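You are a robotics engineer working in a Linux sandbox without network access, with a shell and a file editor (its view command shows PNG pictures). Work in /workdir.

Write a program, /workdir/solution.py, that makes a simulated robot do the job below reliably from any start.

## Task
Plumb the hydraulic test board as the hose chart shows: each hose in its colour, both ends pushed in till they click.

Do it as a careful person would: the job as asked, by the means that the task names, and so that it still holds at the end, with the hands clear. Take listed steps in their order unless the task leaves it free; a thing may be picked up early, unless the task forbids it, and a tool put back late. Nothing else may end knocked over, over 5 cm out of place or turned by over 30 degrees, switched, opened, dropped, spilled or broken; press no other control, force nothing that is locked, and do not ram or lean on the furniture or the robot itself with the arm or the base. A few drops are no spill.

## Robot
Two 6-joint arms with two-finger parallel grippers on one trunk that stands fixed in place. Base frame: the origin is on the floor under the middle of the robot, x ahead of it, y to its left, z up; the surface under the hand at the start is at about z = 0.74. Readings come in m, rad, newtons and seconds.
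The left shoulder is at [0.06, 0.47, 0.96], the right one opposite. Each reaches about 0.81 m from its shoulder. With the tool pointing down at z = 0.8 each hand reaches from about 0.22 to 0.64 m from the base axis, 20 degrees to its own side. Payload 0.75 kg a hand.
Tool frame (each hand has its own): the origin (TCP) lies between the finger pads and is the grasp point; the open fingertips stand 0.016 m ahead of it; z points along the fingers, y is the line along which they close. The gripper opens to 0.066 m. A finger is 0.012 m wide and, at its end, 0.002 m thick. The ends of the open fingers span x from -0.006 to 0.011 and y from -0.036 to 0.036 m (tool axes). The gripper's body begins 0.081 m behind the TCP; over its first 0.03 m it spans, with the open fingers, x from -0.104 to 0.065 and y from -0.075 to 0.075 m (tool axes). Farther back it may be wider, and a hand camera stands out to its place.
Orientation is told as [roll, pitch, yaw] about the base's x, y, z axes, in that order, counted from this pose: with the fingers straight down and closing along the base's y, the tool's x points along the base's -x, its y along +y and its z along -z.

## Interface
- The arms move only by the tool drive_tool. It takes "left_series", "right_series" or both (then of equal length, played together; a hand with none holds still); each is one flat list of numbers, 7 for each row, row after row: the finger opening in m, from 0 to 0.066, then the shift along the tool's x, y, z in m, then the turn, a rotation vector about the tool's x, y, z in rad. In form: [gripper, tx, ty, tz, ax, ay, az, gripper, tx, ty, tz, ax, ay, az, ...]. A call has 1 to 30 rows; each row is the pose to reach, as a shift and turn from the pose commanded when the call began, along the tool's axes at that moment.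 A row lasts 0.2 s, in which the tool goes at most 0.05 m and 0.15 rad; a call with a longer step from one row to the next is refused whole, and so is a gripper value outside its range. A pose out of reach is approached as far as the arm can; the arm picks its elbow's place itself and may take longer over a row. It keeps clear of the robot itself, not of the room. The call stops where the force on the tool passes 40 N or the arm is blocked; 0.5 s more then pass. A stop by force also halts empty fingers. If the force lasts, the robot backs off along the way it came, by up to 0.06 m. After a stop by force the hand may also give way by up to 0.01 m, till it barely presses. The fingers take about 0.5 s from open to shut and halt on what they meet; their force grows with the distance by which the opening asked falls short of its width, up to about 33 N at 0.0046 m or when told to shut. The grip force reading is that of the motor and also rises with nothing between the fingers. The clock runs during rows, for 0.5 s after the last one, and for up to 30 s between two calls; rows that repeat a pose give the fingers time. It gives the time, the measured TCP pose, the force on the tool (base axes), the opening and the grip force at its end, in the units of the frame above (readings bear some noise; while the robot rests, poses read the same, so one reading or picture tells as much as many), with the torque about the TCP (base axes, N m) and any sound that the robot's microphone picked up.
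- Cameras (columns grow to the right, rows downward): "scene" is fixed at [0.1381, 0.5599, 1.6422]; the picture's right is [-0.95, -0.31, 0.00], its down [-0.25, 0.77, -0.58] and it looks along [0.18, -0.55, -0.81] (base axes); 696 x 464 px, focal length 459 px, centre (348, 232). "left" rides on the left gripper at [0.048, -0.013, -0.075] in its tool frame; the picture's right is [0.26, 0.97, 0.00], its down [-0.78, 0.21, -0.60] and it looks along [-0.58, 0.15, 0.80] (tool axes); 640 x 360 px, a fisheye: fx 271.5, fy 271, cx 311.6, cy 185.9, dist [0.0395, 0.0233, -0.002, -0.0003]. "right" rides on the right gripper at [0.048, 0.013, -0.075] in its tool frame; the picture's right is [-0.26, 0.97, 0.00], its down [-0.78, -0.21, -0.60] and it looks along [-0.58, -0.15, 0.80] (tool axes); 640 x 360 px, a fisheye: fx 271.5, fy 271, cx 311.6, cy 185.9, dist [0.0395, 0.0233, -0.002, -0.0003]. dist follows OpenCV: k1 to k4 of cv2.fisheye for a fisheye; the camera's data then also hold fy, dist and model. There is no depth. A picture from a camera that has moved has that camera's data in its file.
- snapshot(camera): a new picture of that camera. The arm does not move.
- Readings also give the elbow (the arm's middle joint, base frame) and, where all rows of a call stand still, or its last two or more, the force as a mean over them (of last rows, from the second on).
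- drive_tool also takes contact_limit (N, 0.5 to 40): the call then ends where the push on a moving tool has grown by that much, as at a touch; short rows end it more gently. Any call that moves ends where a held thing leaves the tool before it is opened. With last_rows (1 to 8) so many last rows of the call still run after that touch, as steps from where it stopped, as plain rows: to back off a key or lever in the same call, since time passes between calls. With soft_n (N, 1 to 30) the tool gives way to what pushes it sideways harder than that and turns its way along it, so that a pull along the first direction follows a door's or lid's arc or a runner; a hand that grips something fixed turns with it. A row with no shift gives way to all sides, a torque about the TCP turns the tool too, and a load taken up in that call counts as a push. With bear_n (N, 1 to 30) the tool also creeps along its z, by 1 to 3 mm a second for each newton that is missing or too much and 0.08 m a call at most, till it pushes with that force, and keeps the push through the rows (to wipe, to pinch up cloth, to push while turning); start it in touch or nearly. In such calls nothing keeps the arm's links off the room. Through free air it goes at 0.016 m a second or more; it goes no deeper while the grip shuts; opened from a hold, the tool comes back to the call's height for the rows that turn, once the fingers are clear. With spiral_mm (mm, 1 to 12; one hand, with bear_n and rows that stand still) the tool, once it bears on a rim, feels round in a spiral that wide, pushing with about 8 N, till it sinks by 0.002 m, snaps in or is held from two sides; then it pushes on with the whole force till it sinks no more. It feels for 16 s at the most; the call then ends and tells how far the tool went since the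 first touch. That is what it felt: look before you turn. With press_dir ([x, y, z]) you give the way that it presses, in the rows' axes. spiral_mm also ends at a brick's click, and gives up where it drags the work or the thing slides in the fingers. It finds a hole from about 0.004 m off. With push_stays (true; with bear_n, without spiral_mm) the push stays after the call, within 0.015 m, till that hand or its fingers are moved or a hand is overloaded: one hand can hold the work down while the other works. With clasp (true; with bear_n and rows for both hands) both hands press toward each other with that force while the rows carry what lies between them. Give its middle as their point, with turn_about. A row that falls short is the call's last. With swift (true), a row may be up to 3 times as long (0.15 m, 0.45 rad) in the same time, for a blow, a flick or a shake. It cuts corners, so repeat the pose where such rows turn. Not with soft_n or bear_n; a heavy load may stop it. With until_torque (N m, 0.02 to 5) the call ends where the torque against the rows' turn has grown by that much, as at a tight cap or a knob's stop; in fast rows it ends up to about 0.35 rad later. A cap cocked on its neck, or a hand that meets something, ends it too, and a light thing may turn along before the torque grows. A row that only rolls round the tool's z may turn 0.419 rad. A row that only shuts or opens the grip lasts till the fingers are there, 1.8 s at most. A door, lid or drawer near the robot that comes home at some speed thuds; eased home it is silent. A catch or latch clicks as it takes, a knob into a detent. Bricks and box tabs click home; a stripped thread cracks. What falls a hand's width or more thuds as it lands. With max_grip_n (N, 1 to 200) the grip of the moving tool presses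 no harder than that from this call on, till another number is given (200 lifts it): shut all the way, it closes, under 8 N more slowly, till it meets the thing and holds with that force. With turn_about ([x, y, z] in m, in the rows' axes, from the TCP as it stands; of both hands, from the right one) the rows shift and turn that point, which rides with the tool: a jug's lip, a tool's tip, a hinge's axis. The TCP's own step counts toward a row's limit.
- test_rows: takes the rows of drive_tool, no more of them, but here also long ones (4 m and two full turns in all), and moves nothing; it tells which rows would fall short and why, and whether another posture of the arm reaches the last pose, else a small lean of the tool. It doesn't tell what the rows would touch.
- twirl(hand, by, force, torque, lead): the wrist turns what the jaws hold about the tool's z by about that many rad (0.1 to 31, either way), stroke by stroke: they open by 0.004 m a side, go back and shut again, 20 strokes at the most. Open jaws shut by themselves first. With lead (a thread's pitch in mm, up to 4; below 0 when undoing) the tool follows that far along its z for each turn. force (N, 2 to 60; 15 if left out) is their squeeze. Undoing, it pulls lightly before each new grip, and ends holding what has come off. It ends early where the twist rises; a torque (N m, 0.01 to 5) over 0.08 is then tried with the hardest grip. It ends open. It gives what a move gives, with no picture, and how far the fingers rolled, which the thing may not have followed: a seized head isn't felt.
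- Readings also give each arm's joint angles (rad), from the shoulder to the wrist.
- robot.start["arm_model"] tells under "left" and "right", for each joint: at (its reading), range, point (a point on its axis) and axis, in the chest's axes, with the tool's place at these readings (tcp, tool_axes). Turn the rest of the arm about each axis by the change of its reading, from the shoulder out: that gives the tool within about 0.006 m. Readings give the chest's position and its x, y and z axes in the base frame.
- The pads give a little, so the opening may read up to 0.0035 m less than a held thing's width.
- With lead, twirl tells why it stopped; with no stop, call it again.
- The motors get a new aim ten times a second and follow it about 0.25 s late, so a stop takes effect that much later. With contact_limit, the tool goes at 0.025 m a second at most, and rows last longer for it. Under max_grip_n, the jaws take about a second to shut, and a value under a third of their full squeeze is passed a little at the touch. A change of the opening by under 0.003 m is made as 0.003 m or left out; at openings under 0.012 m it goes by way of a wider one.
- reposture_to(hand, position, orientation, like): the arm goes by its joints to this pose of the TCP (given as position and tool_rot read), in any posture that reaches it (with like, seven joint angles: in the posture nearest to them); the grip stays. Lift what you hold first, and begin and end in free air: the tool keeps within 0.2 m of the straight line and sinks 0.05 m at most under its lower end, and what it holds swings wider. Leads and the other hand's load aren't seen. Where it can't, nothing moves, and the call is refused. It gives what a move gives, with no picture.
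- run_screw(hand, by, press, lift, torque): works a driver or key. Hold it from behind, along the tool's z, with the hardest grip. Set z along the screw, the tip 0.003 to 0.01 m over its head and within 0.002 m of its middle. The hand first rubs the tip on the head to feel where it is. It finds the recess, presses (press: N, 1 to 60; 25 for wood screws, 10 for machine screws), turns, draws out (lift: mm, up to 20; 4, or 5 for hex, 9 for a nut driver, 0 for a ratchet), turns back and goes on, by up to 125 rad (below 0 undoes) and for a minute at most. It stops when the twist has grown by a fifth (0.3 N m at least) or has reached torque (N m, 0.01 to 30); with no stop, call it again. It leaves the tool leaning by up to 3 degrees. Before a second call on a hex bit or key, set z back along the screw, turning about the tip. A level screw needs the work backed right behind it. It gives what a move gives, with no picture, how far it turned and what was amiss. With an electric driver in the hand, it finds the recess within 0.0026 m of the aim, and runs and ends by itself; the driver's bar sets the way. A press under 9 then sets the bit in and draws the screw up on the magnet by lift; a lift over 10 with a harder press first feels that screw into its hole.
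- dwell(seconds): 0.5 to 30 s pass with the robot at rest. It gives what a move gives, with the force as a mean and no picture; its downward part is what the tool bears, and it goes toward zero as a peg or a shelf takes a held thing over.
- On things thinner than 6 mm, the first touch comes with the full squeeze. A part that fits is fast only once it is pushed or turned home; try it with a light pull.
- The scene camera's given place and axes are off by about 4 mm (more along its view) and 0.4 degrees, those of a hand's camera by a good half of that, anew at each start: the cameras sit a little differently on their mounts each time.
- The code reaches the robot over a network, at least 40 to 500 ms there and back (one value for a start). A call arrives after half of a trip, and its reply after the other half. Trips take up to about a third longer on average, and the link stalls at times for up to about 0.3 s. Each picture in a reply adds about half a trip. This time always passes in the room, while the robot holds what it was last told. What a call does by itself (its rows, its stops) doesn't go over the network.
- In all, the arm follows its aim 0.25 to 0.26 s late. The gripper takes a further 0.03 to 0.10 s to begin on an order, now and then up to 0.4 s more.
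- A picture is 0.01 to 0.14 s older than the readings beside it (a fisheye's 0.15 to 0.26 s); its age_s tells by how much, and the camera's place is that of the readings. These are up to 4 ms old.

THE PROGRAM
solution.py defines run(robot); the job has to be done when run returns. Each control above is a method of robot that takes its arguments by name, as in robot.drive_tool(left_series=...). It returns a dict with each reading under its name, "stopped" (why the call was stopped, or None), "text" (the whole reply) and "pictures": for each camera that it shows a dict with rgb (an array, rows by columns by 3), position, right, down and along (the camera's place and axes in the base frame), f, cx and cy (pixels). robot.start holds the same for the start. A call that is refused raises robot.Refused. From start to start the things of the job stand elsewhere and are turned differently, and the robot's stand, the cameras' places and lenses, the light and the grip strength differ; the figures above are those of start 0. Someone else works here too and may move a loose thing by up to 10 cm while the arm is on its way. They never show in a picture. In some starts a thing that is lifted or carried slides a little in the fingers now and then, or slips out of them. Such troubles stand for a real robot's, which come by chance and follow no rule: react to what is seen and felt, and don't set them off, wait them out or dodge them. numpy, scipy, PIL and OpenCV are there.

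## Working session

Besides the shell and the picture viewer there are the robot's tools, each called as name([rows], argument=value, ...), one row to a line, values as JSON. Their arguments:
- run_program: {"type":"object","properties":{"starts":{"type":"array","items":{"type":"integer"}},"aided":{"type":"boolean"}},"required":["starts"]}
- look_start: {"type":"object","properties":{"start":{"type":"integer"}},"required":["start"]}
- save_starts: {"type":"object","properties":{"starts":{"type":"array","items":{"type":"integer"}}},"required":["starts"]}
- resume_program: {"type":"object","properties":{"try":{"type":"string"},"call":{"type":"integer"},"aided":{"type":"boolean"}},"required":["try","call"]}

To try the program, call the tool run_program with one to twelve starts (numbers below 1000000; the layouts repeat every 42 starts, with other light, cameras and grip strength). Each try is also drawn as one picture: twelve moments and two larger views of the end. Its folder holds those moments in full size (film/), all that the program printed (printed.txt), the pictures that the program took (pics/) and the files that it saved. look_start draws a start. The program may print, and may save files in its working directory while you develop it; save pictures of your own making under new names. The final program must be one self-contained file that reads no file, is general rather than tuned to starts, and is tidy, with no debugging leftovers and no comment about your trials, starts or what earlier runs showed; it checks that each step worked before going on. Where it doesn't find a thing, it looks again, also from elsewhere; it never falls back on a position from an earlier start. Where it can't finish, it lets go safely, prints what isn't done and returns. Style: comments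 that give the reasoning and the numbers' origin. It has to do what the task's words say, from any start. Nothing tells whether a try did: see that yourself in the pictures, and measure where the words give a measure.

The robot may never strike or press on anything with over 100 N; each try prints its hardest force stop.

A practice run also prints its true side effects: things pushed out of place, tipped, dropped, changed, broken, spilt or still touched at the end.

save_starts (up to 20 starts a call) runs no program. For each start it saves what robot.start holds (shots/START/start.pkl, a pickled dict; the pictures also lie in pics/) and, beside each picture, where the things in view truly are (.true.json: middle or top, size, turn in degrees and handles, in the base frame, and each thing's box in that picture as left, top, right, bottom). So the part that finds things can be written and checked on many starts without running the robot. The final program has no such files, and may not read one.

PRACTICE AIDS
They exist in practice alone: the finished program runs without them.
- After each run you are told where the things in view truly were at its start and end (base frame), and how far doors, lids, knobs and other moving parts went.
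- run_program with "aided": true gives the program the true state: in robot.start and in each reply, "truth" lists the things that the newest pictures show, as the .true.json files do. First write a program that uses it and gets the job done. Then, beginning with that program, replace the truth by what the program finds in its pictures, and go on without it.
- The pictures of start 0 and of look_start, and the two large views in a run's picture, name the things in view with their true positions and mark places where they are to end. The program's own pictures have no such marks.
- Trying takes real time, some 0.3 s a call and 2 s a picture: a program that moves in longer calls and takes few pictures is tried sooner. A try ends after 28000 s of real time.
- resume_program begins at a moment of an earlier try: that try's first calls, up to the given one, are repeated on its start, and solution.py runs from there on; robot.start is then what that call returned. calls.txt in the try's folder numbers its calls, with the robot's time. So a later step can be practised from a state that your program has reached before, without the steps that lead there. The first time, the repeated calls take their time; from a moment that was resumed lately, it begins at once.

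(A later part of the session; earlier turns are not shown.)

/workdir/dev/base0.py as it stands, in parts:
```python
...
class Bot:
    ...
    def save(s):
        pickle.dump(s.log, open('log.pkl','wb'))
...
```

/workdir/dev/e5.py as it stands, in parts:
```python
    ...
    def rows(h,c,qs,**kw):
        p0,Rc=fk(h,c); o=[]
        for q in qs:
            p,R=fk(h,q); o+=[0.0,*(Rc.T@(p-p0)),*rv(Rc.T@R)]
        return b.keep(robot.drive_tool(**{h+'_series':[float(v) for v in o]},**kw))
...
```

```bash
cd /workdir; cp solution.py dev/final_B.py; rm -rf dev/src_051; cp -r src dev/src_051; md5sum solution.py
```

```text
3b1713a45582f01b768e068ce5c1819a  solution.py
```

run_program(starts=[20,21,22,23,24,25,26,27,28,29,40,41], aided=false)

```text
start 20: the program ran to its end; ended at 1698 s after 825 calls; force stops 1, the hardest at 49 N; side effects: none; picture: runs/051_start20/film.png
truly, at the start (base frame, m): red hose middle [0.4, 0.17, 0.743]; red hose end middle [0.254, 0.176, 0.746], turned -92.0 degrees; red hose end middle [0.546, 0.167, 0.746], turned -92.0 degrees; blue hose middle [0.503, -0.349, 0.743]; blue hose end middle [0.357, -0.341, 0.746], turned -93.0 degrees; blue hose end middle [0.649, -0.355, 0.746], turned -93.0 degrees; yellow hose middle [0.427, 0.213, 0.743]; yellow hose end middle [0.281, 0.218, 0.746], turned -92.0 degrees; yellow hose end middle [0.573, 0.205, 0.746], turned -92.0 degrees; yellow hose middle [0.4, -0.379, 0.743]; yellow hose end middle [0.254, -0.381, 0.746], turned -90.0 degrees; yellow hose end middle [0.547, -0.38, 0.746], turned -90.0 degrees; green hose middle [0.422, 0.249, 0.743]; green hose end middle [0.276, 0.251, 0.746], turned -90.0 degrees; green hose end middle [0.568, 0.249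, 0.746], turned -90.0 degrees; green hose middle [0.403, -0.245, 0.743]
truly, at the end (base frame, m): red hose middle [0.359, 0.094, 0.802]; red hose end middle [0.3, 0.097, 0.789], turned -179.0 degrees; red hose end middle [0.41, 0.094, 0.789], turned -65.0 degrees; blue hose middle [0.395, 0.05, 0.847]; blue hose end middle [0.3, 0.059, 0.789], turned -74.0 degrees; blue hose end middle [0.48, 0.069, 0.789], turned -20.0 degrees; yellow hose middle [0.38, -0.03, 0.846]; yellow hose end middle [0.3, -0.016, 0.789], turned -137.0 degrees; yellow hose end middle [0.455, 0.0, 0.789], turned 15.0 degrees; yellow hose middle [0.337, -0.029, 0.824]; yellow hose end middle [0.3, 0.021, 0.789], turned -137.0 degrees; yellow hose end middle [0.385, -0.001, 0.789], turned -93.0 degrees; green hose middle [0.358, -0.034, 0.844]; green hose end middle [0.3, -0.055, 0.789], turned -17.0 degrees; green hose end middle [0.385, -0.081, 0.789], turned -113.0 degrees; green hose middle [0.386, -0.08, 0.854]
A yellow plug has clicked into port 2.
A yellow plug has clicked into port boom rod.
A yellow plug has clicked into port 1.
A yellow plug has clicked into port boom base.
A blue plug has clicked into port T.
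A blue plug has clicked into port tank.
A red plug has clicked into port P.
A red plug has clicked into port pump.
A green plug has clicked into port 3.
A green plug has clicked into port stick base.
A green plug has clicked into port 4.
A green plug has clicked into port stick rod.
A white plug has clicked into port 5.
A white plug has clicked into port bucket base.
A white plug has clicked into port 6.
A white plug has clicked into port bucket rod.
All hoses are in, and each end has clicked.

start 21: the program ran to its end; ended at 1729 s after 789 calls; force stops 0; side effects: none; picture: runs/051_start21/film.png
truly, at the start (base frame, m): red hose middle [0.41, 0.222, 0.743]; red hose end middle [0.264, 0.224, 0.746], turned -90.0 degrees; red hose end middle [0.556, 0.224, 0.746], turned -90.0 degrees; blue hose middle [0.4, -0.278, 0.744]; blue hose end middle [0.254, -0.272, 0.746], turned -91.0 degrees; blue hose end middle [0.546, -0.283, 0.746], turned -92.0 degrees; yellow hose middle [0.468, 0.3, 0.743]; yellow hose end middle [0.324, 0.272, 0.746], turned -79.0 degrees; yellow hose end middle [0.611, 0.326, 0.746], turned -77.0 degrees; yellow hose middle [0.483, -0.276, 0.743]; yellow hose end middle [0.343, -0.317, 0.746], turned -76.0 degrees; yellow hose end middle [0.624, -0.238, 0.746], turned -75.0 degrees; green hose middle [0.385, 0.31, 0.743]; green hose end middle [0.24, 0.302, 0.746], turned -87.0 degrees; green hose end middle [0.53, 0.331, 0.746], turned -78.0 degrees; green hose middle [0.4, -0.192, 0.743]
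truly, at the end (base frame, m): red hose middle [0.349, 0.109, 0.816]; red hose end middle [0.3, 0.147, 0.789], turned -145.0 degrees; red hose end middle [0.41, 0.144, 0.789], turned -115.0 degrees; blue hose middle [0.395, 0.095, 0.842]; blue hose end middle [0.3, 0.108, 0.789], turned -51.0 degrees; blue hose end middle [0.48, 0.119, 0.789], turned -49.0 degrees; yellow hose middle [0.38, 0.019, 0.842]; yellow hose end middle [0.3, 0.033, 0.789], turned -146.0 degrees; yellow hose end middle [0.455, 0.049, 0.789], turned -44.0 degrees; yellow hose middle [0.353, 0.043, 0.859]; yellow hose end middle [0.3, 0.072, 0.789], turned -56.0 degrees; yellow hose end middle [0.385, 0.049, 0.789], turned -34.0 degrees; green hose middle [0.386, -0.027, 0.853]; green hose end middle [0.3, -0.043, 0.789], turned -65.0 degrees; green hose end middle [0.455, -0.031, 0.789], turned -95.0 degrees; green hose middle [0.35, 0.012, 0.846]
A yellow plug has clicked into port 2.
A yellow plug has clicked into port boom rod.
A yellow plug has clicked into port 1.
A yellow plug has clicked into port boom base.
A blue plug has clicked into port T.
A blue plug has clicked into port tank.
A red plug has clicked into port P.
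A red plug has clicked into port pump.
A green plug has clicked into port 3.
A green plug has clicked into port stick base.
A green plug has clicked into port 4.
A green plug has clicked into port stick rod.
A white plug has clicked into port 5.
A white plug has clicked into port bucket base.
A white plug has clicked into port 6.
A white plug has clicked into port bucket rod.
All hoses are in, and each end has clicked.

start 22: the program ran to its end; ended at 1563 s after 752 calls; force stops 0; side effects: none; picture: runs/051_start22/film.png
truly, at the start (base frame, m): red hose middle [0.385, 0.231, 0.743]; red hose end middle [0.239, 0.234, 0.746], turned -90.0 degrees; red hose end middle [0.531, 0.232, 0.746], turned -90.0 degrees; blue hose middle [0.533, -0.279, 0.743]; blue hose end middle [0.387, -0.272, 0.746], turned -92.0 degrees; blue hose end middle [0.679, -0.283, 0.746], turned -92.0 degrees; yellow hose middle [0.532, 0.273, 0.743]; yellow hose end middle [0.387, 0.258, 0.746], turned -84.0 degrees; yellow hose end middle [0.678, 0.286, 0.746], turned -84.0 degrees; yellow hose middle [0.416, -0.3, 0.743]; yellow hose end middle [0.27, -0.312, 0.746], turned -86.0 degrees; yellow hose end middle [0.562, -0.292, 0.746], turned -86.0 degrees; green hose middle [0.41, 0.308, 0.743]; green hose end middle [0.264, 0.318, 0.746], turned -93.0 degrees; green hose end middle [0.556, 0.302, 0.746], turned -93.0 degrees; green hose middle [0.387, -0.201, 0.743]
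truly, at the end (base frame, m): red hose middle [0.351, 0.107, 0.829]; red hose end middle [0.3, 0.147, 0.789], turned -130.0 degrees; red hose end middle [0.41, 0.144, 0.789], turned -85.0 degrees; blue hose middle [0.386, 0.09, 0.833]; blue hose end middle [0.3, 0.109, 0.789], turned -139.0 degrees; blue hose end middle [0.48, 0.119, 0.789], turned -79.0 degrees; yellow hose middle [0.379, 0.016, 0.84]; yellow hose end middle [0.3, 0.033, 0.789], turned -138.0 degrees; yellow hose end middle [0.455, 0.049, 0.789], turned -63.0 degrees; yellow hose middle [0.336, 0.024, 0.818]; yellow hose end middle [0.3, 0.072, 0.789], turned -140.0 degrees; yellow hose end middle [0.385, 0.049, 0.789], turned -95.0 degrees; green hose middle [0.387, -0.022, 0.85]; green hose end middle [0.3, -0.043, 0.789], turned -50.0 degrees; green hose end middle [0.455, -0.031, 0.789], turned -91.0 degrees; green hose middle [0.356, 0.011, 0.85]
A yellow plug has clicked into port 2.
A yellow plug has clicked into port boom rod.
A yellow plug has clicked into port 1.
A yellow plug has clicked into port boom base.
A blue plug has clicked into port T.
A blue plug has clicked into port tank.
A red plug has clicked into port P.
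A red plug has clicked into port pump.
A green plug has clicked into port 3.
A green plug has clicked into port stick base.
A green plug has clicked into port 4.
A green plug has clicked into port stick rod.
A white plug has clicked into port 5.
A white plug has clicked into port bucket base.
A white plug has clicked into port 6.
A white plug has clicked into port bucket rod.
All hoses are in, and each end has clicked.

start 23: the program ran to its end; ended at 1905 s after 970 calls; force stops 1, the hardest at 40 N; side effects: none; picture: runs/051_start23/film.png
truly, at the start (base frame, m): red hose middle [0.41, 0.222, 0.743]; red hose end middle [0.264, 0.224, 0.746], turned -90.0 degrees; red hose end middle [0.556, 0.224, 0.746], turned -90.0 degrees; blue hose middle [0.525, -0.306, 0.744]; blue hose end middle [0.381, -0.277, 0.746], turned -100.0 degrees; blue hose end middle [0.67, -0.326, 0.746], turned -96.0 degrees; yellow hose middle [0.427, 0.273, 0.743]; yellow hose end middle [0.281, 0.276, 0.746], turned -92.0 degrees; yellow hose end middle [0.573, 0.268, 0.746], turned -92.0 degrees; yellow hose middle [0.469, -0.297, 0.743]; yellow hose end middle [0.324, -0.309, 0.746], turned -87.0 degrees; yellow hose end middle [0.615, -0.298, 0.746], turned -93.0 degrees; green hose middle [0.445, 0.314, 0.743]; green hose end middle [0.299, 0.318, 0.746], turned -91.0 degrees; green hose end middle [0.592, 0.313, 0.746], turned -91.0 degrees; green hose middle [0.404, -0.188, 0.743]
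truly, at the end (base frame, m): red hose middle [0.349, 0.132, 0.804]; red hose end middle [0.3, 0.147, 0.789], turned -152.0 degrees; red hose end middle [0.41, 0.144, 0.789], turned -144.0 degrees; blue hose middle [0.374, 0.114, 0.815]; blue hose end middle [0.3, 0.109, 0.789], turned 95.0 degrees; blue hose end middle [0.479, 0.119, 0.789], turned -109.0 degrees; yellow hose middle [0.38, 0.016, 0.839]; yellow hose end middle [0.3, 0.033, 0.789], turned -144.0 degrees; yellow hose end middle [0.455, 0.049, 0.789], turned -20.0 degrees; yellow hose middle [0.349, 0.039, 0.859]; yellow hose end middle [0.3, 0.071, 0.789], turned -83.0 degrees; yellow hose end middle [0.385, 0.049, 0.789], turned -40.0 degrees; green hose middle [0.387, -0.039, 0.855]; green hose end middle [0.3, -0.043, 0.789], turned -59.0 degrees; green hose end middle [0.455, -0.031, 0.789], turned -103.0 degrees; green hose middle [0.353, 0.013, 0.846]
A yellow plug has clicked into port 2.
A yellow plug has clicked into port boom rod.
A yellow plug has clicked into port 1.
A yellow plug has clicked into port boom base.
A blue plug has clicked into port T.
A blue plug has clicked into port tank.
A red plug has clicked into port P.
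A red plug has clicked into port pump.
A green plug has clicked into port 3.
A green plug has clicked into port stick base.
A green plug has clicked into port 4.
A green plug has clicked into port stick rod.
A white plug has clicked into port 5.
A white plug has clicked into port bucket base.
A white plug has slipped out of the right hand.
A white plug has clicked into port 6.
A white plug has clicked into port bucket rod.
A white plug has clicked into port 5.
All hoses are in, and each end has clicked.

start 24: the program ran to its end; ended at 1463 s after 682 calls; force stops 0; side effects: none; picture: runs/051_start24/film.png
truly, at the start (base frame, m): red hose middle [0.433, 0.122, 0.743]; red hose end middle [0.287, 0.125, 0.746], turned -90.0 degrees; red hose end middle [0.579, 0.122, 0.746], turned -90.0 degrees; blue hose middle [0.466, -0.383, 0.743]; blue hose end middle [0.319, -0.383, 0.746], turned -90.0 degrees; blue hose end middle [0.612, -0.38, 0.746], turned -90.0 degrees; yellow hose middle [0.46, 0.169, 0.743]; yellow hose end middle [0.314, 0.167, 0.746], turned -90.0 degrees; yellow hose end middle [0.606, 0.167, 0.746], turned -90.0 degrees; yellow hose middle [0.473, -0.433, 0.743]; yellow hose end middle [0.327, -0.436, 0.746], turned -90.0 degrees; yellow hose end middle [0.619, -0.434, 0.746], turned -90.0 degrees; green hose middle [0.549, 0.245, 0.743]; green hose end middle [0.404, 0.227, 0.746], turned -84.0 degrees; green hose end middle [0.694, 0.264, 0.746], turned -87.0 degrees; green hose middle [0.451, -0.304, 0.743]
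truly, at the end (base frame, m): red hose middle [0.415, 0.029, 0.859]; red hose end middle [0.35, 0.047, 0.789], turned -75.0 degrees; red hose end middle [0.46, 0.044, 0.789], turned -26.0 degrees; blue hose middle [0.436, -0.01, 0.835]; blue hose end middle [0.35, 0.009, 0.789], turned -165.0 degrees; blue hose end middle [0.53, 0.019, 0.789], turned -16.0 degrees; yellow hose middle [0.435, -0.074, 0.853]; yellow hose end middle [0.35, -0.067, 0.789], turned -87.0 degrees; yellow hose end middle [0.505, -0.051, 0.789], turned 15.0 degrees; yellow hose middle [0.399, -0.055, 0.862]; yellow hose end middle [0.35, -0.029, 0.789], turned -83.0 degrees; yellow hose end middle [0.435, -0.051, 0.789], turned -35.0 degrees; green hose middle [0.437, -0.128, 0.853]; green hose end middle [0.35, -0.143, 0.789], turned -57.0 degrees; green hose end middle [0.505, -0.131, 0.789], turned -126.0 degrees; green hose middle [0.411, -0.103, 0.86]
A yellow plug has clicked into port 2.
A yellow plug has clicked into port boom rod.
A yellow plug has clicked into port 1.
A yellow plug has clicked into port boom base.
A blue plug has clicked into port T.
A blue plug has clicked into port tank.
A red plug has clicked into port P.
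A red plug has clicked into port pump.
A green plug has clicked into port 3.
A green plug has clicked into port stick base.
A green plug has clicked into port 4.
A green plug has clicked into port stick rod.
A white plug has clicked into port 5.
A white plug has clicked into port bucket base.
A white plug has clicked into port 6.
A white plug has clicked into port bucket rod.
All hoses are in, and each end has clicked.

start 25: the program ran to its end; ended at 1647 s after 793 calls; force stops 1, the hardest at 40 N; side effects: none; picture: runs/051_start25/film.png
truly, at the start (base frame, m): red hose middle [0.501, 0.176, 0.743]; red hose end middle [0.355, 0.181, 0.746], turned -91.0 degrees; red hose end middle [0.647, 0.173, 0.746], turned -91.0 degrees; blue hose middle [0.578, -0.288, 0.743]; blue hose end middle [0.432, -0.273, 0.746], turned -95.0 degrees; blue hose end middle [0.723, -0.3, 0.746], turned -95.0 degrees; yellow hose middle [0.533, 0.221, 0.743]; yellow hose end middle [0.386, 0.221, 0.746], turned -90.0 degrees; yellow hose end middle [0.679, 0.218, 0.746], turned -90.0 degrees; yellow hose middle [0.555, -0.38, 0.743]; yellow hose end middle [0.409, -0.371, 0.746], turned -94.0 degrees; yellow hose end middle [0.701, -0.392, 0.746], turned -94.0 degrees; green hose middle [0.489, 0.262, 0.743]; green hose end middle [0.343, 0.262, 0.746], turned -89.0 degrees; green hose end middle [0.635, 0.265, 0.746], turned -89.0 degrees; green hose middle [0.51, -0.247, 0.743]
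truly, at the end (base frame, m): red hose middle [0.469, 0.066, 0.842]; red hose end middle [0.4, 0.097, 0.789], turned -74.0 degrees; red hose end middle [0.51, 0.094, 0.789], turned -20.0 degrees; blue hose middle [0.487, 0.08, 0.847]; blue hose end middle [0.58, 0.069, 0.789], turned 44.0 degrees; blue hose end middle [0.4, 0.059, 0.789], turned -138.0 degrees; yellow hose middle [0.486, -0.023, 0.853]; yellow hose end middle [0.4, -0.017, 0.789], turned -80.0 degrees; yellow hose end middle [0.555, -0.001, 0.789], turned 13.0 degrees; yellow hose middle [0.453, -0.008, 0.853]; yellow hose end middle [0.4, 0.021, 0.789], turned -2.0 degrees; yellow hose end middle [0.485, -0.001, 0.789], turned -8.0 degrees; green hose middle [0.477, -0.069, 0.849]; green hose end middle [0.4, -0.093, 0.789], turned 44.0 degrees; green hose end middle [0.555, -0.081, 0.789], turned -64.0 degrees; green hose middle [0.466, -0.049, 0.854]
A yellow plug has clicked into port 2.
A yellow plug has clicked into port boom rod.
A yellow plug has clicked into port 1.
A yellow plug has clicked into port boom base.
A blue plug has clicked into port T.
A blue plug has clicked into port tank.
A red plug has clicked into port P.
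A red plug has clicked into port pump.
A green plug has clicked into port 3.
A green plug has clicked into port stick base.
A green plug has clicked into port 4.
A green plug has clicked into port stick rod.
A white plug has clicked into port 5.
A white plug has clicked into port bucket base.
A white plug has clicked into port 6.
A white plug has clicked into port bucket rod.
All hoses are in, and each end has clicked.

start 26: the program ran to its end; ended at 1438 s after 730 calls; force stops 0; side effects: none; picture: runs/051_start26/film.png
truly, at the start (base frame, m): red hose middle [0.405, 0.272, 0.743]; red hose end middle [0.259, 0.276, 0.746], turned -91.0 degrees; red hose end middle [0.551, 0.27, 0.746], turned -91.0 degrees; blue hose middle [0.48, -0.22, 0.743]; blue hose end middle [0.334, -0.207, 0.746], turned -94.0 degrees; blue hose end middle [0.626, -0.219, 0.746], turned -89.0 degrees; yellow hose middle [0.481, 0.311, 0.743]; yellow hose end middle [0.336, 0.29, 0.746], turned -82.0 degrees; yellow hose end middle [0.626, 0.329, 0.746], turned -82.0 degrees; yellow hose middle [0.489, -0.291, 0.743]; yellow hose end middle [0.343, -0.294, 0.746], turned -89.0 degrees; yellow hose end middle [0.635, -0.291, 0.746], turned -89.0 degrees; green hose middle [0.391, 0.343, 0.744]; green hose end middle [0.245, 0.359, 0.746], turned -15.0 degrees; green hose end middle [0.537, 0.337, 0.746], turned -86.0 degrees; green hose middle [0.466, -0.171, 0.743]
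truly, at the end (base frame, m): red hose middle [0.347, 0.172, 0.809]; red hose end middle [0.3, 0.197, 0.789], turned -145.0 degrees; red hose end middle [0.41, 0.194, 0.789], turned -145.0 degrees; blue hose middle [0.385, 0.142, 0.827]; blue hose end middle [0.3, 0.159, 0.789], turned -146.0 degrees; blue hose end middle [0.48, 0.17, 0.789], turned -119.0 degrees; yellow hose middle [0.376, 0.066, 0.84]; yellow hose end middle [0.3, 0.083, 0.789], turned -145.0 degrees; yellow hose end middle [0.455, 0.1, 0.789], turned -45.0 degrees; yellow hose middle [0.343, 0.076, 0.841]; yellow hose end middle [0.3, 0.121, 0.789], turned -115.0 degrees; yellow hose end middle [0.385, 0.099, 0.789], turned -36.0 degrees; green hose middle [0.372, 0.037, 0.837]; green hose end middle [0.3, 0.007, 0.789], turned 87.0 degrees; green hose end middle [0.455, 0.019, 0.789], turned -97.0 degrees; green hose middle [0.363, 0.061, 0.846]
A yellow plug has clicked into port 2.
A yellow plug has clicked into port boom rod.
A yellow plug has clicked into port 1.
A yellow plug has clicked into port boom base.
A blue plug has clicked into port T.
A blue plug has clicked into port tank.
A red plug has clicked into port P.
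A red plug has clicked into port pump.
A green plug has clicked into port 3.
A green plug has clicked into port stick base.
A green plug has clicked into port 4.
A green plug has clicked into port stick rod.
A white plug has clicked into port 5.
A white plug has clicked into port bucket base.
A white plug has clicked into port 6.
A white plug has clicked into port bucket rod.
All hoses are in, and each end has clicked.

start 27: the program ran to its end; ended at 1672 s after 791 calls; force stops 0; side effects: none; picture: runs/051_start27/film.png
truly, at the start (base frame, m): red hose middle [0.402, 0.226, 0.743]; red hose end middle [0.256, 0.232, 0.746], turned -92.0 degrees; red hose end middle [0.548, 0.223, 0.746], turned -92.0 degrees; blue hose middle [0.477, -0.286, 0.743]; blue hose end middle [0.332, -0.268, 0.746], turned -97.0 degrees; blue hose end middle [0.622, -0.301, 0.746], turned -97.0 degrees; yellow hose middle [0.429, 0.269, 0.743]; yellow hose end middle [0.283, 0.273, 0.746], turned -92.0 degrees; yellow hose end middle [0.575, 0.262, 0.746], turned -92.0 degrees; yellow hose middle [0.38, -0.33, 0.743]; yellow hose end middle [0.234, -0.344, 0.746], turned -85.0 degrees; yellow hose end middle [0.525, -0.319, 0.746], turned -85.0 degrees; green hose middle [0.481, 0.32, 0.743]; green hose end middle [0.337, 0.297, 0.746], turned -80.0 degrees; green hose end middle [0.625, 0.346, 0.746], turned -80.0 degrees; green hose middle [0.397, -0.199, 0.743]
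truly, at the end (base frame, m): red hose middle [0.346, 0.119, 0.809]; red hose end middle [0.3, 0.147, 0.789], turned -147.0 degrees; red hose end middle [0.41, 0.144, 0.789], turned -148.0 degrees; blue hose middle [0.383, 0.092, 0.828]; blue hose end middle [0.3, 0.109, 0.789], turned -146.0 degrees; blue hose end middle [0.48, 0.119, 0.789], turned -112.0 degrees; yellow hose middle [0.376, 0.018, 0.842]; yellow hose end middle [0.3, 0.033, 0.789], turned -144.0 degrees; yellow hose end middle [0.455, 0.049, 0.789], turned -48.0 degrees; yellow hose middle [0.336, 0.024, 0.819]; yellow hose end middle [0.3, 0.072, 0.789], turned -138.0 degrees; yellow hose end middle [0.385, 0.05, 0.789], turned -96.0 degrees; green hose middle [0.382, -0.018, 0.842]; green hose end middle [0.3, -0.043, 0.789], turned 6.0 degrees; green hose end middle [0.455, -0.031, 0.789], turned -67.0 degrees; green hose middle [0.355, 0.012, 0.847]
A yellow plug has clicked into port 2.
A yellow plug has clicked into port boom rod.
A yellow plug has clicked into port 1.
A yellow plug has clicked into port boom base.
A blue plug has clicked into port T.
A blue plug has clicked into port tank.
A red plug has clicked into port P.
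A red plug has clicked into port pump.
A green plug has clicked into port 3.
A green plug has clicked into port stick base.
A green plug has clicked into port 4.
A green plug has clicked into port stick rod.
A white plug has clicked into port 5.
A white plug has clicked into port 5.
A white plug has clicked into port bucket base.
A white plug has clicked into port 6.
A white plug has clicked into port bucket rod.
All hoses are in, and each end has clicked.

start 28: the program ran to its end; ended at 1844 s after 792 calls; force stops 0; side effects: none; picture: runs/051_start28/film.png
truly, at the start (base frame, m): red hose middle [0.398, 0.227, 0.743]; red hose end middle [0.252, 0.234, 0.746], turned -92.0 degrees; red hose end middle [0.544, 0.224, 0.746], turned -92.0 degrees; blue hose middle [0.405, -0.286, 0.743]; blue hose end middle [0.258, -0.285, 0.746], turned -90.0 degrees; blue hose end middle [0.551, -0.283, 0.746], turned -88.0 degrees; yellow hose middle [0.42, 0.268, 0.744]; yellow hose end middle [0.274, 0.268, 0.746], turned -91.0 degrees; yellow hose end middle [0.564, 0.284, 0.746], turned -72.0 degrees; yellow hose middle [0.484, -0.296, 0.743]; yellow hose end middle [0.338, -0.308, 0.746], turned -85.0 degrees; yellow hose end middle [0.63, -0.285, 0.746], turned -83.0 degrees; green hose middle [0.475, 0.275, 0.743]; green hose end middle [0.331, 0.298, 0.746], turned -99.0 degrees; green hose end middle [0.619, 0.25, 0.746], turned -102.0 degrees; green hose middle [0.404, -0.201, 0.743]
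truly, at the end (base frame, m): red hose middle [0.354, 0.109, 0.822]; red hose end middle [0.3, 0.147, 0.789], turned -146.0 degrees; red hose end middle [0.41, 0.145, 0.789], turned -85.0 degrees; blue hose middle [0.376, 0.113, 0.815]; blue hose end middle [0.3, 0.109, 0.789], turned 126.0 degrees; blue hose end middle [0.48, 0.119, 0.789], turned -133.0 degrees; yellow hose middle [0.377, 0.015, 0.84]; yellow hose end middle [0.3, 0.033, 0.789], turned -145.0 degrees; yellow hose end middle [0.455, 0.049, 0.789], turned -57.0 degrees; yellow hose middle [0.337, 0.025, 0.814]; yellow hose end middle [0.3, 0.071, 0.789], turned -144.0 degrees; yellow hose end middle [0.385, 0.05, 0.789], turned -91.0 degrees; green hose middle [0.376, -0.014, 0.836]; green hose end middle [0.3, -0.043, 0.789], turned 26.0 degrees; green hose end middle [0.455, -0.031, 0.789], turned -36.0 degrees; green hose middle [0.365, 0.01, 0.846]
A yellow plug has clicked into port 2.
A yellow plug has clicked into port boom rod.
A yellow plug has clicked into port 1.
A yellow plug has clicked into port boom base.
A blue plug has clicked into port T.
A blue plug has clicked into port tank.
A red plug has clicked into port P.
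A red plug has clicked into port pump.
A green plug has clicked into port 3.
A green plug has clicked into port stick base.
A green plug has clicked into port 4.
A green plug has clicked into port stick rod.
A white plug has clicked into port 5.
A white plug has clicked into port bucket base.
A white plug has clicked into port 6.
A white plug has clicked into port bucket rod.
All hoses are in, and each end has clicked.

start 29: the program ran to its end; ended at 1428 s after 730 calls; force stops 0; side effects: none; picture: runs/051_start29/film.png
truly, at the start (base frame, m): red hose middle [0.41, 0.223, 0.743]; red hose end middle [0.264, 0.224, 0.746], turned -90.0 degrees; red hose end middle [0.556, 0.224, 0.746], turned -90.0 degrees; blue hose middle [0.431, -0.282, 0.743]; blue hose end middle [0.285, -0.274, 0.746], turned -93.0 degrees; blue hose end middle [0.577, -0.287, 0.746], turned -93.0 degrees; yellow hose middle [0.509, 0.254, 0.743]; yellow hose end middle [0.363, 0.256, 0.746], turned -92.0 degrees; yellow hose end middle [0.656, 0.248, 0.746], turned -92.0 degrees; yellow hose middle [0.491, -0.335, 0.743]; yellow hose end middle [0.345, -0.34, 0.746], turned -89.0 degrees; yellow hose end middle [0.637, -0.334, 0.746], turned -89.0 degrees; green hose middle [0.426, 0.287, 0.743]; green hose end middle [0.282, 0.309, 0.746], turned -98.0 degrees; green hose end middle [0.571, 0.267, 0.746], turned -98.0 degrees; green hose middle [0.464, -0.23, 0.743]
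truly, at the end (base frame, m): red hose middle [0.346, 0.118, 0.808]; red hose end middle [0.3, 0.147, 0.789], turned -150.0 degrees; red hose end middle [0.41, 0.144, 0.789], turned -144.0 degrees; blue hose middle [0.384, 0.091, 0.828]; blue hose end middle [0.3, 0.109, 0.789], turned -145.0 degrees; blue hose end middle [0.48, 0.12, 0.789], turned -109.0 degrees; yellow hose middle [0.375, 0.013, 0.831]; yellow hose end middle [0.3, 0.033, 0.789], turned -143.0 degrees; yellow hose end middle [0.455, 0.049, 0.789], turned -74.0 degrees; yellow hose middle [0.338, 0.032, 0.814]; yellow hose end middle [0.3, 0.071, 0.789], turned -145.0 degrees; yellow hose end middle [0.385, 0.049, 0.789], turned -94.0 degrees; green hose middle [0.374, -0.019, 0.831]; green hose end middle [0.3, -0.043, 0.789], turned 28.0 degrees; green hose end middle [0.455, -0.031, 0.789], turned -36.0 degrees; green hose middle [0.36, 0.0, 0.824]
A yellow plug has clicked into port 2.
A yellow plug has clicked into port boom rod.
A yellow plug has clicked into port 1.
A yellow plug has clicked into port boom base.
A blue plug has clicked into port T.
A blue plug has clicked into port tank.
A red plug has clicked into port P.
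A red plug has clicked into port pump.
A green plug has clicked into port 3.
A green plug has clicked into port stick base.
A green plug has clicked into port 4.
A green plug has clicked into port stick rod.
A white plug has clicked into port 5.
A white plug has clicked into port bucket base.
A white plug has clicked into port 6.
A white plug has clicked into port bucket rod.
All hoses are in, and each end has clicked.

start 40: the program ran to its end; ended at 1668 s after 810 calls; force stops 1, the hardest at 40 N; side effects: none; picture: runs/051_start40/film.png
truly, at the start (base frame, m): red hose middle [0.522, 0.096, 0.743]; red hose end middle [0.376, 0.084, 0.746], turned -85.0 degrees; red hose end middle [0.668, 0.11, 0.746], turned -85.0 degrees; blue hose middle [0.479, -0.437, 0.743]; blue hose end middle [0.332, -0.441, 0.746], turned -88.0 degrees; blue hose end middle [0.625, -0.429, 0.746], turned -88.0 degrees; yellow hose middle [0.439, 0.104, 0.743]; yellow hose end middle [0.293, 0.092, 0.746], turned -86.0 degrees; yellow hose end middle [0.585, 0.112, 0.746], turned -86.0 degrees; yellow hose middle [0.558, -0.477, 0.743]; yellow hose end middle [0.412, -0.471, 0.746], turned -93.0 degrees; yellow hose end middle [0.704, -0.485, 0.746], turned -93.0 degrees; green hose middle [0.52, 0.158, 0.743]; green hose end middle [0.373, 0.16, 0.746], turned -90.0 degrees; green hose end middle [0.666, 0.158, 0.746], turned -90.0 degrees; green hose middle [0.454, -0.338, 0.743]
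truly, at the end (base frame, m): red hose middle [0.415, -0.018, 0.861]; red hose end middle [0.35, -0.003, 0.789], turned -88.0 degrees; red hose end middle [0.46, -0.006, 0.789], turned -20.0 degrees; blue hose middle [0.445, -0.037, 0.848]; blue hose end middle [0.35, -0.041, 0.789], turned 18.0 degrees; blue hose end middle [0.53, -0.031, 0.789], turned -13.0 degrees; yellow hose middle [0.435, -0.125, 0.853]; yellow hose end middle [0.35, -0.117, 0.789], turned -90.0 degrees; yellow hose end middle [0.505, -0.101, 0.789], turned 19.0 degrees; yellow hose middle [0.401, -0.103, 0.863]; yellow hose end middle [0.349, -0.079, 0.789], turned -72.0 degrees; yellow hose end middle [0.435, -0.102, 0.789], turned -59.0 degrees; green hose middle [0.434, -0.174, 0.853]; green hose end middle [0.35, -0.193, 0.789], turned -20.0 degrees; green hose end middle [0.505, -0.182, 0.789], turned -102.0 degrees; green hose middle [0.411, -0.152, 0.859]
A yellow plug has clicked into port 2.
A yellow plug has clicked into port boom rod.
A yellow plug has clicked into port 1.
A yellow plug has clicked into port boom base.
A blue plug has clicked into port T.
A blue plug has clicked into port tank.
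A red plug has clicked into port P.
A red plug has clicked into port pump.
A green plug has clicked into port 3.
A green plug has clicked into port stick base.
A green plug has clicked into port 4.
A green plug has clicked into port stick rod.
A white plug has clicked into port 5.
A white plug has clicked into port bucket base.
A white plug has clicked into port 6.
A white plug has clicked into port bucket rod.
All hoses are in, and each end has clicked.

start 41: the program ran to its end; ended at 1419 s after 702 calls; force stops 0; side effects: none; picture: runs/051_start41/film.png
truly, at the start (base frame, m): red hose middle [0.443, 0.12, 0.743]; red hose end middle [0.297, 0.114, 0.746], turned -87.0 degrees; red hose end middle [0.589, 0.13, 0.746], turned -87.0 degrees; blue hose middle [0.52, -0.384, 0.743]; blue hose end middle [0.375, -0.397, 0.746], turned -84.0 degrees; blue hose end middle [0.666, -0.366, 0.746], turned -84.0 degrees; yellow hose middle [0.508, 0.164, 0.743]; yellow hose end middle [0.362, 0.172, 0.746], turned -94.0 degrees; yellow hose end middle [0.654, 0.153, 0.746], turned -94.0 degrees; yellow hose middle [0.476, -0.439, 0.743]; yellow hose end middle [0.33, -0.435, 0.746], turned -92.0 degrees; yellow hose end middle [0.622, -0.447, 0.746], turned -92.0 degrees; green hose middle [0.467, 0.21, 0.743]; green hose end middle [0.321, 0.217, 0.746], turned -92.0 degrees; green hose end middle [0.614, 0.206, 0.746], turned -92.0 degrees; green hose middle [0.426, -0.294, 0.743]
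truly, at the end (base frame, m): red hose middle [0.415, 0.029, 0.86]; red hose end middle [0.35, 0.047, 0.789], turned -76.0 degrees; red hose end middle [0.46, 0.044, 0.789], turned -24.0 degrees; blue hose middle [0.435, -0.008, 0.837]; blue hose end middle [0.35, 0.009, 0.789], turned -160.0 degrees; blue hose end middle [0.53, 0.02, 0.789], turned -18.0 degrees; yellow hose middle [0.434, -0.068, 0.856]; yellow hose end middle [0.35, -0.067, 0.789], turned -89.0 degrees; yellow hose end middle [0.505, -0.051, 0.789], turned 15.0 degrees; yellow hose middle [0.401, -0.056, 0.862]; yellow hose end middle [0.35, -0.029, 0.789], turned -80.0 degrees; yellow hose end middle [0.435, -0.051, 0.789], turned -35.0 degrees; green hose middle [0.434, -0.13, 0.856]; green hose end middle [0.35, -0.143, 0.789], turned -46.0 degrees; green hose end middle [0.505, -0.131, 0.789], turned -64.0 degrees; green hose middle [0.415, -0.099, 0.853]
A yellow plug has clicked into port 2.
A yellow plug has clicked into port boom rod.
A yellow plug has clicked into port 1.
A yellow plug has clicked into port boom base.
A blue plug has clicked into port T.
A blue plug has clicked into port tank.
A red plug has clicked into port P.
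A red plug has clicked into port pump.
A green plug has slipped out of the right hand.
A green plug has clicked into port 3.
A green plug has clicked into port stick base.
A green plug has clicked into port 4.
A green plug has clicked into port stick rod.
A white plug has clicked into port 5.
A white plug has clicked into port bucket base.
A white plug has clicked into port 6.
A white plug has clicked into port bucket rod.
All hoses are in, and each end has clicked.
```

```bash
cd /workdir; ls runs/051_start23 runs/051_start23/film; ls runs/051_start23/pics | tail -12; for s in 20 21 22 23 24 25 26 27 28 29 40 41; do echo "== $s snaps $(grep -c -i snap runs/051_start$s/calls.txt)"; done; head -5 runs/051_start23/calls.txt | cut -c1-300; grep -i -E 'pop|stop|thud' runs/051_start*/calls.txt | cut -c1-260
```

```text
runs/051_start23:
calls.txt
film
film.png
pics
printed.txt
solution.py

runs/051_start23/film:
00_0s.png
01_61s.png
02_113s.png
03_195s.png
04_301s.png
05_479s.png
06_659s.png
07_859s.png
08_1064s.png
09_1315s.png
10_1625s.png
11_1905s.png
974_right.json
974_right.png
976_right.json
976_right.png
984_right.json
984_right.png
995_right.json
995_right.png
997_right.json
997_right.png
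999_right.json
999_right.png
== 20 snaps 198
== 21 snaps 188
== 22 snaps 182
== 23 snaps 225
== 24 snaps 175
== 25 snaps 188
== 26 snaps 180
== 27 snaps 191
== 28 snaps 190
== 29 snaps 180
== 40 snaps 221
== 41 snaps 180
1 2.1 s reposture_to
2 3.9 s reposture_to
3 8.6 s drive_tool
4 8.7 s snapshot
5 13.0 s drive_tool
```

View /workdir/runs/051_start23/film.png

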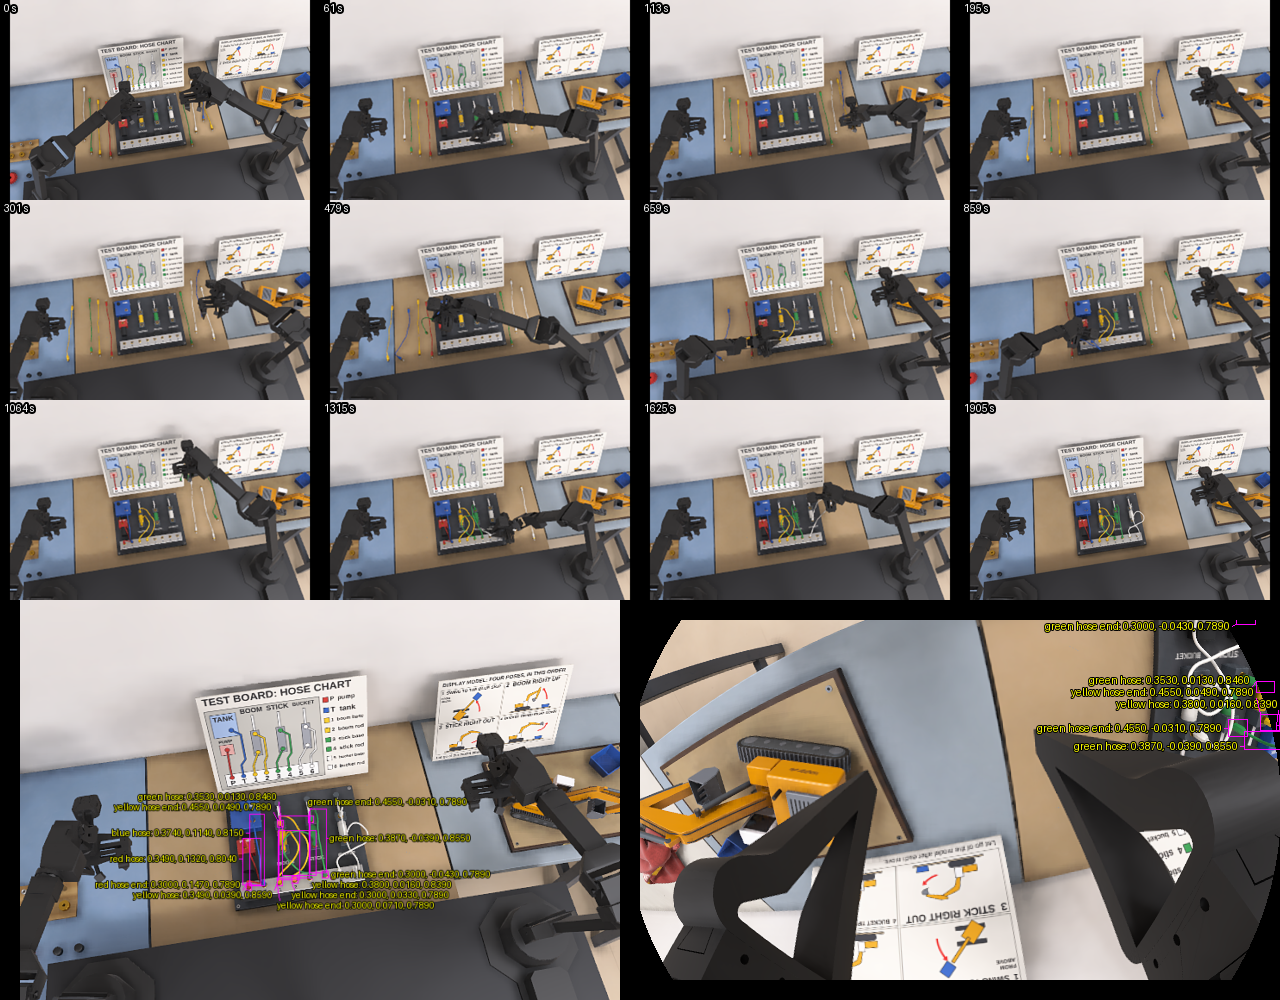

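```bash
cd /workdir; cat > dev/endpics.py <<'EOF'
import sys, glob, re, numpy as np, cv2
from PIL import Image
out=sys.argv[1]; rows=[]
for run in sys.argv[2:]:
    fs=sorted(glob.glob(f'/workdir/runs/{run}/pics/*_right.png'), key=lambda f:int(f.split('/')[-1].split('_')[0]))[-2:]
    ims=[np.array(Image.open(f).convert('RGB')) for f in fs]
    for im,f in zip(ims,fs): cv2.putText(im,run+' '+f.split('/')[-1],(5,15),0,0.5,(255,0,255),1)
    rows.append(np.concatenate(ims,1))
Image.fromarray(np.concatenate(rows,0)).save(out)
EOF
ls runs/051_start23/pics | grep png | sort -n | tail -8; python3 dev/endpics.py v/e23.png 051_start23 051_start27
```

```text
1004_right.png
1006_right.png
1008_right.png
1016_right.png
1027_left.png
1029_left.png
1032_right.png
1034_right.png
```

View /workdir/v/e23.png

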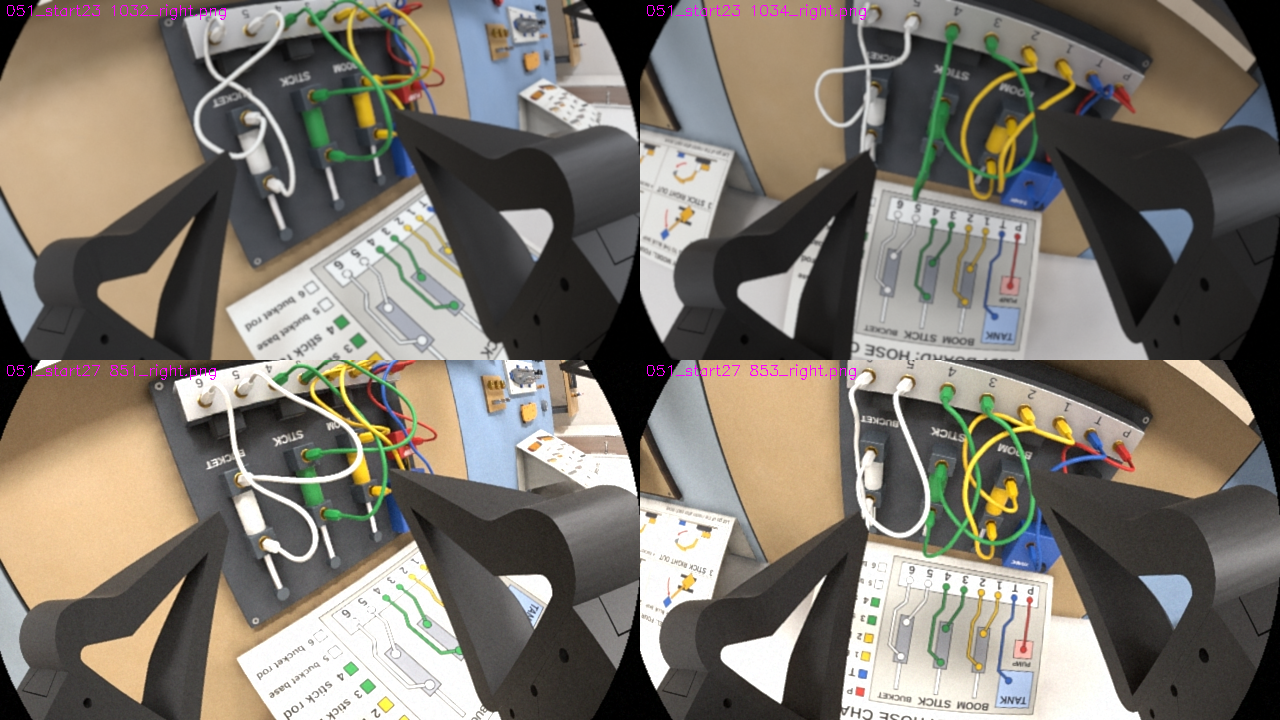

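```bash
cd /workdir; cat > dev/endcrop.py <<'EOF'
import sys, glob, re, numpy as np, cv2
from PIL import Image
out=sys.argv[1]; rows=[]
for run in sys.argv[2:]:
    fs=sorted(glob.glob(f'/workdir/runs/{run}/pics/*_right.png'), key=lambda f:int(f.split('/')[-1].split('_')[0]))[-2:]
    ims=[cv2.resize(np.array(Image.open(f).convert('RGB'))[0:250,140:520],None,fx=1.75,fy=1.75,interpolation=cv2.INTER_CUBIC) for f in fs]
    for im,f in zip(ims,fs): cv2.putText(im,run+' '+f.split('/')[-1],(5,425),0,0.5,(255,0,255),1)
    rows.append(np.concatenate(ims,1))
Image.fromarray(np.concatenate(rows,0)).save(out)
EOF
python3 dev/endcrop.py v/eA.png 051_start20 051_start21 051_start22;  python3 dev/endcrop.py v/eB.png 051_start24 051_start25 051_start26; python3 dev/endcrop.py v/eC.png 051_start28 051_start29; python3 dev/endcrop.py v/eD.png 051_start40 051_start41
```

```text
(no output)
```

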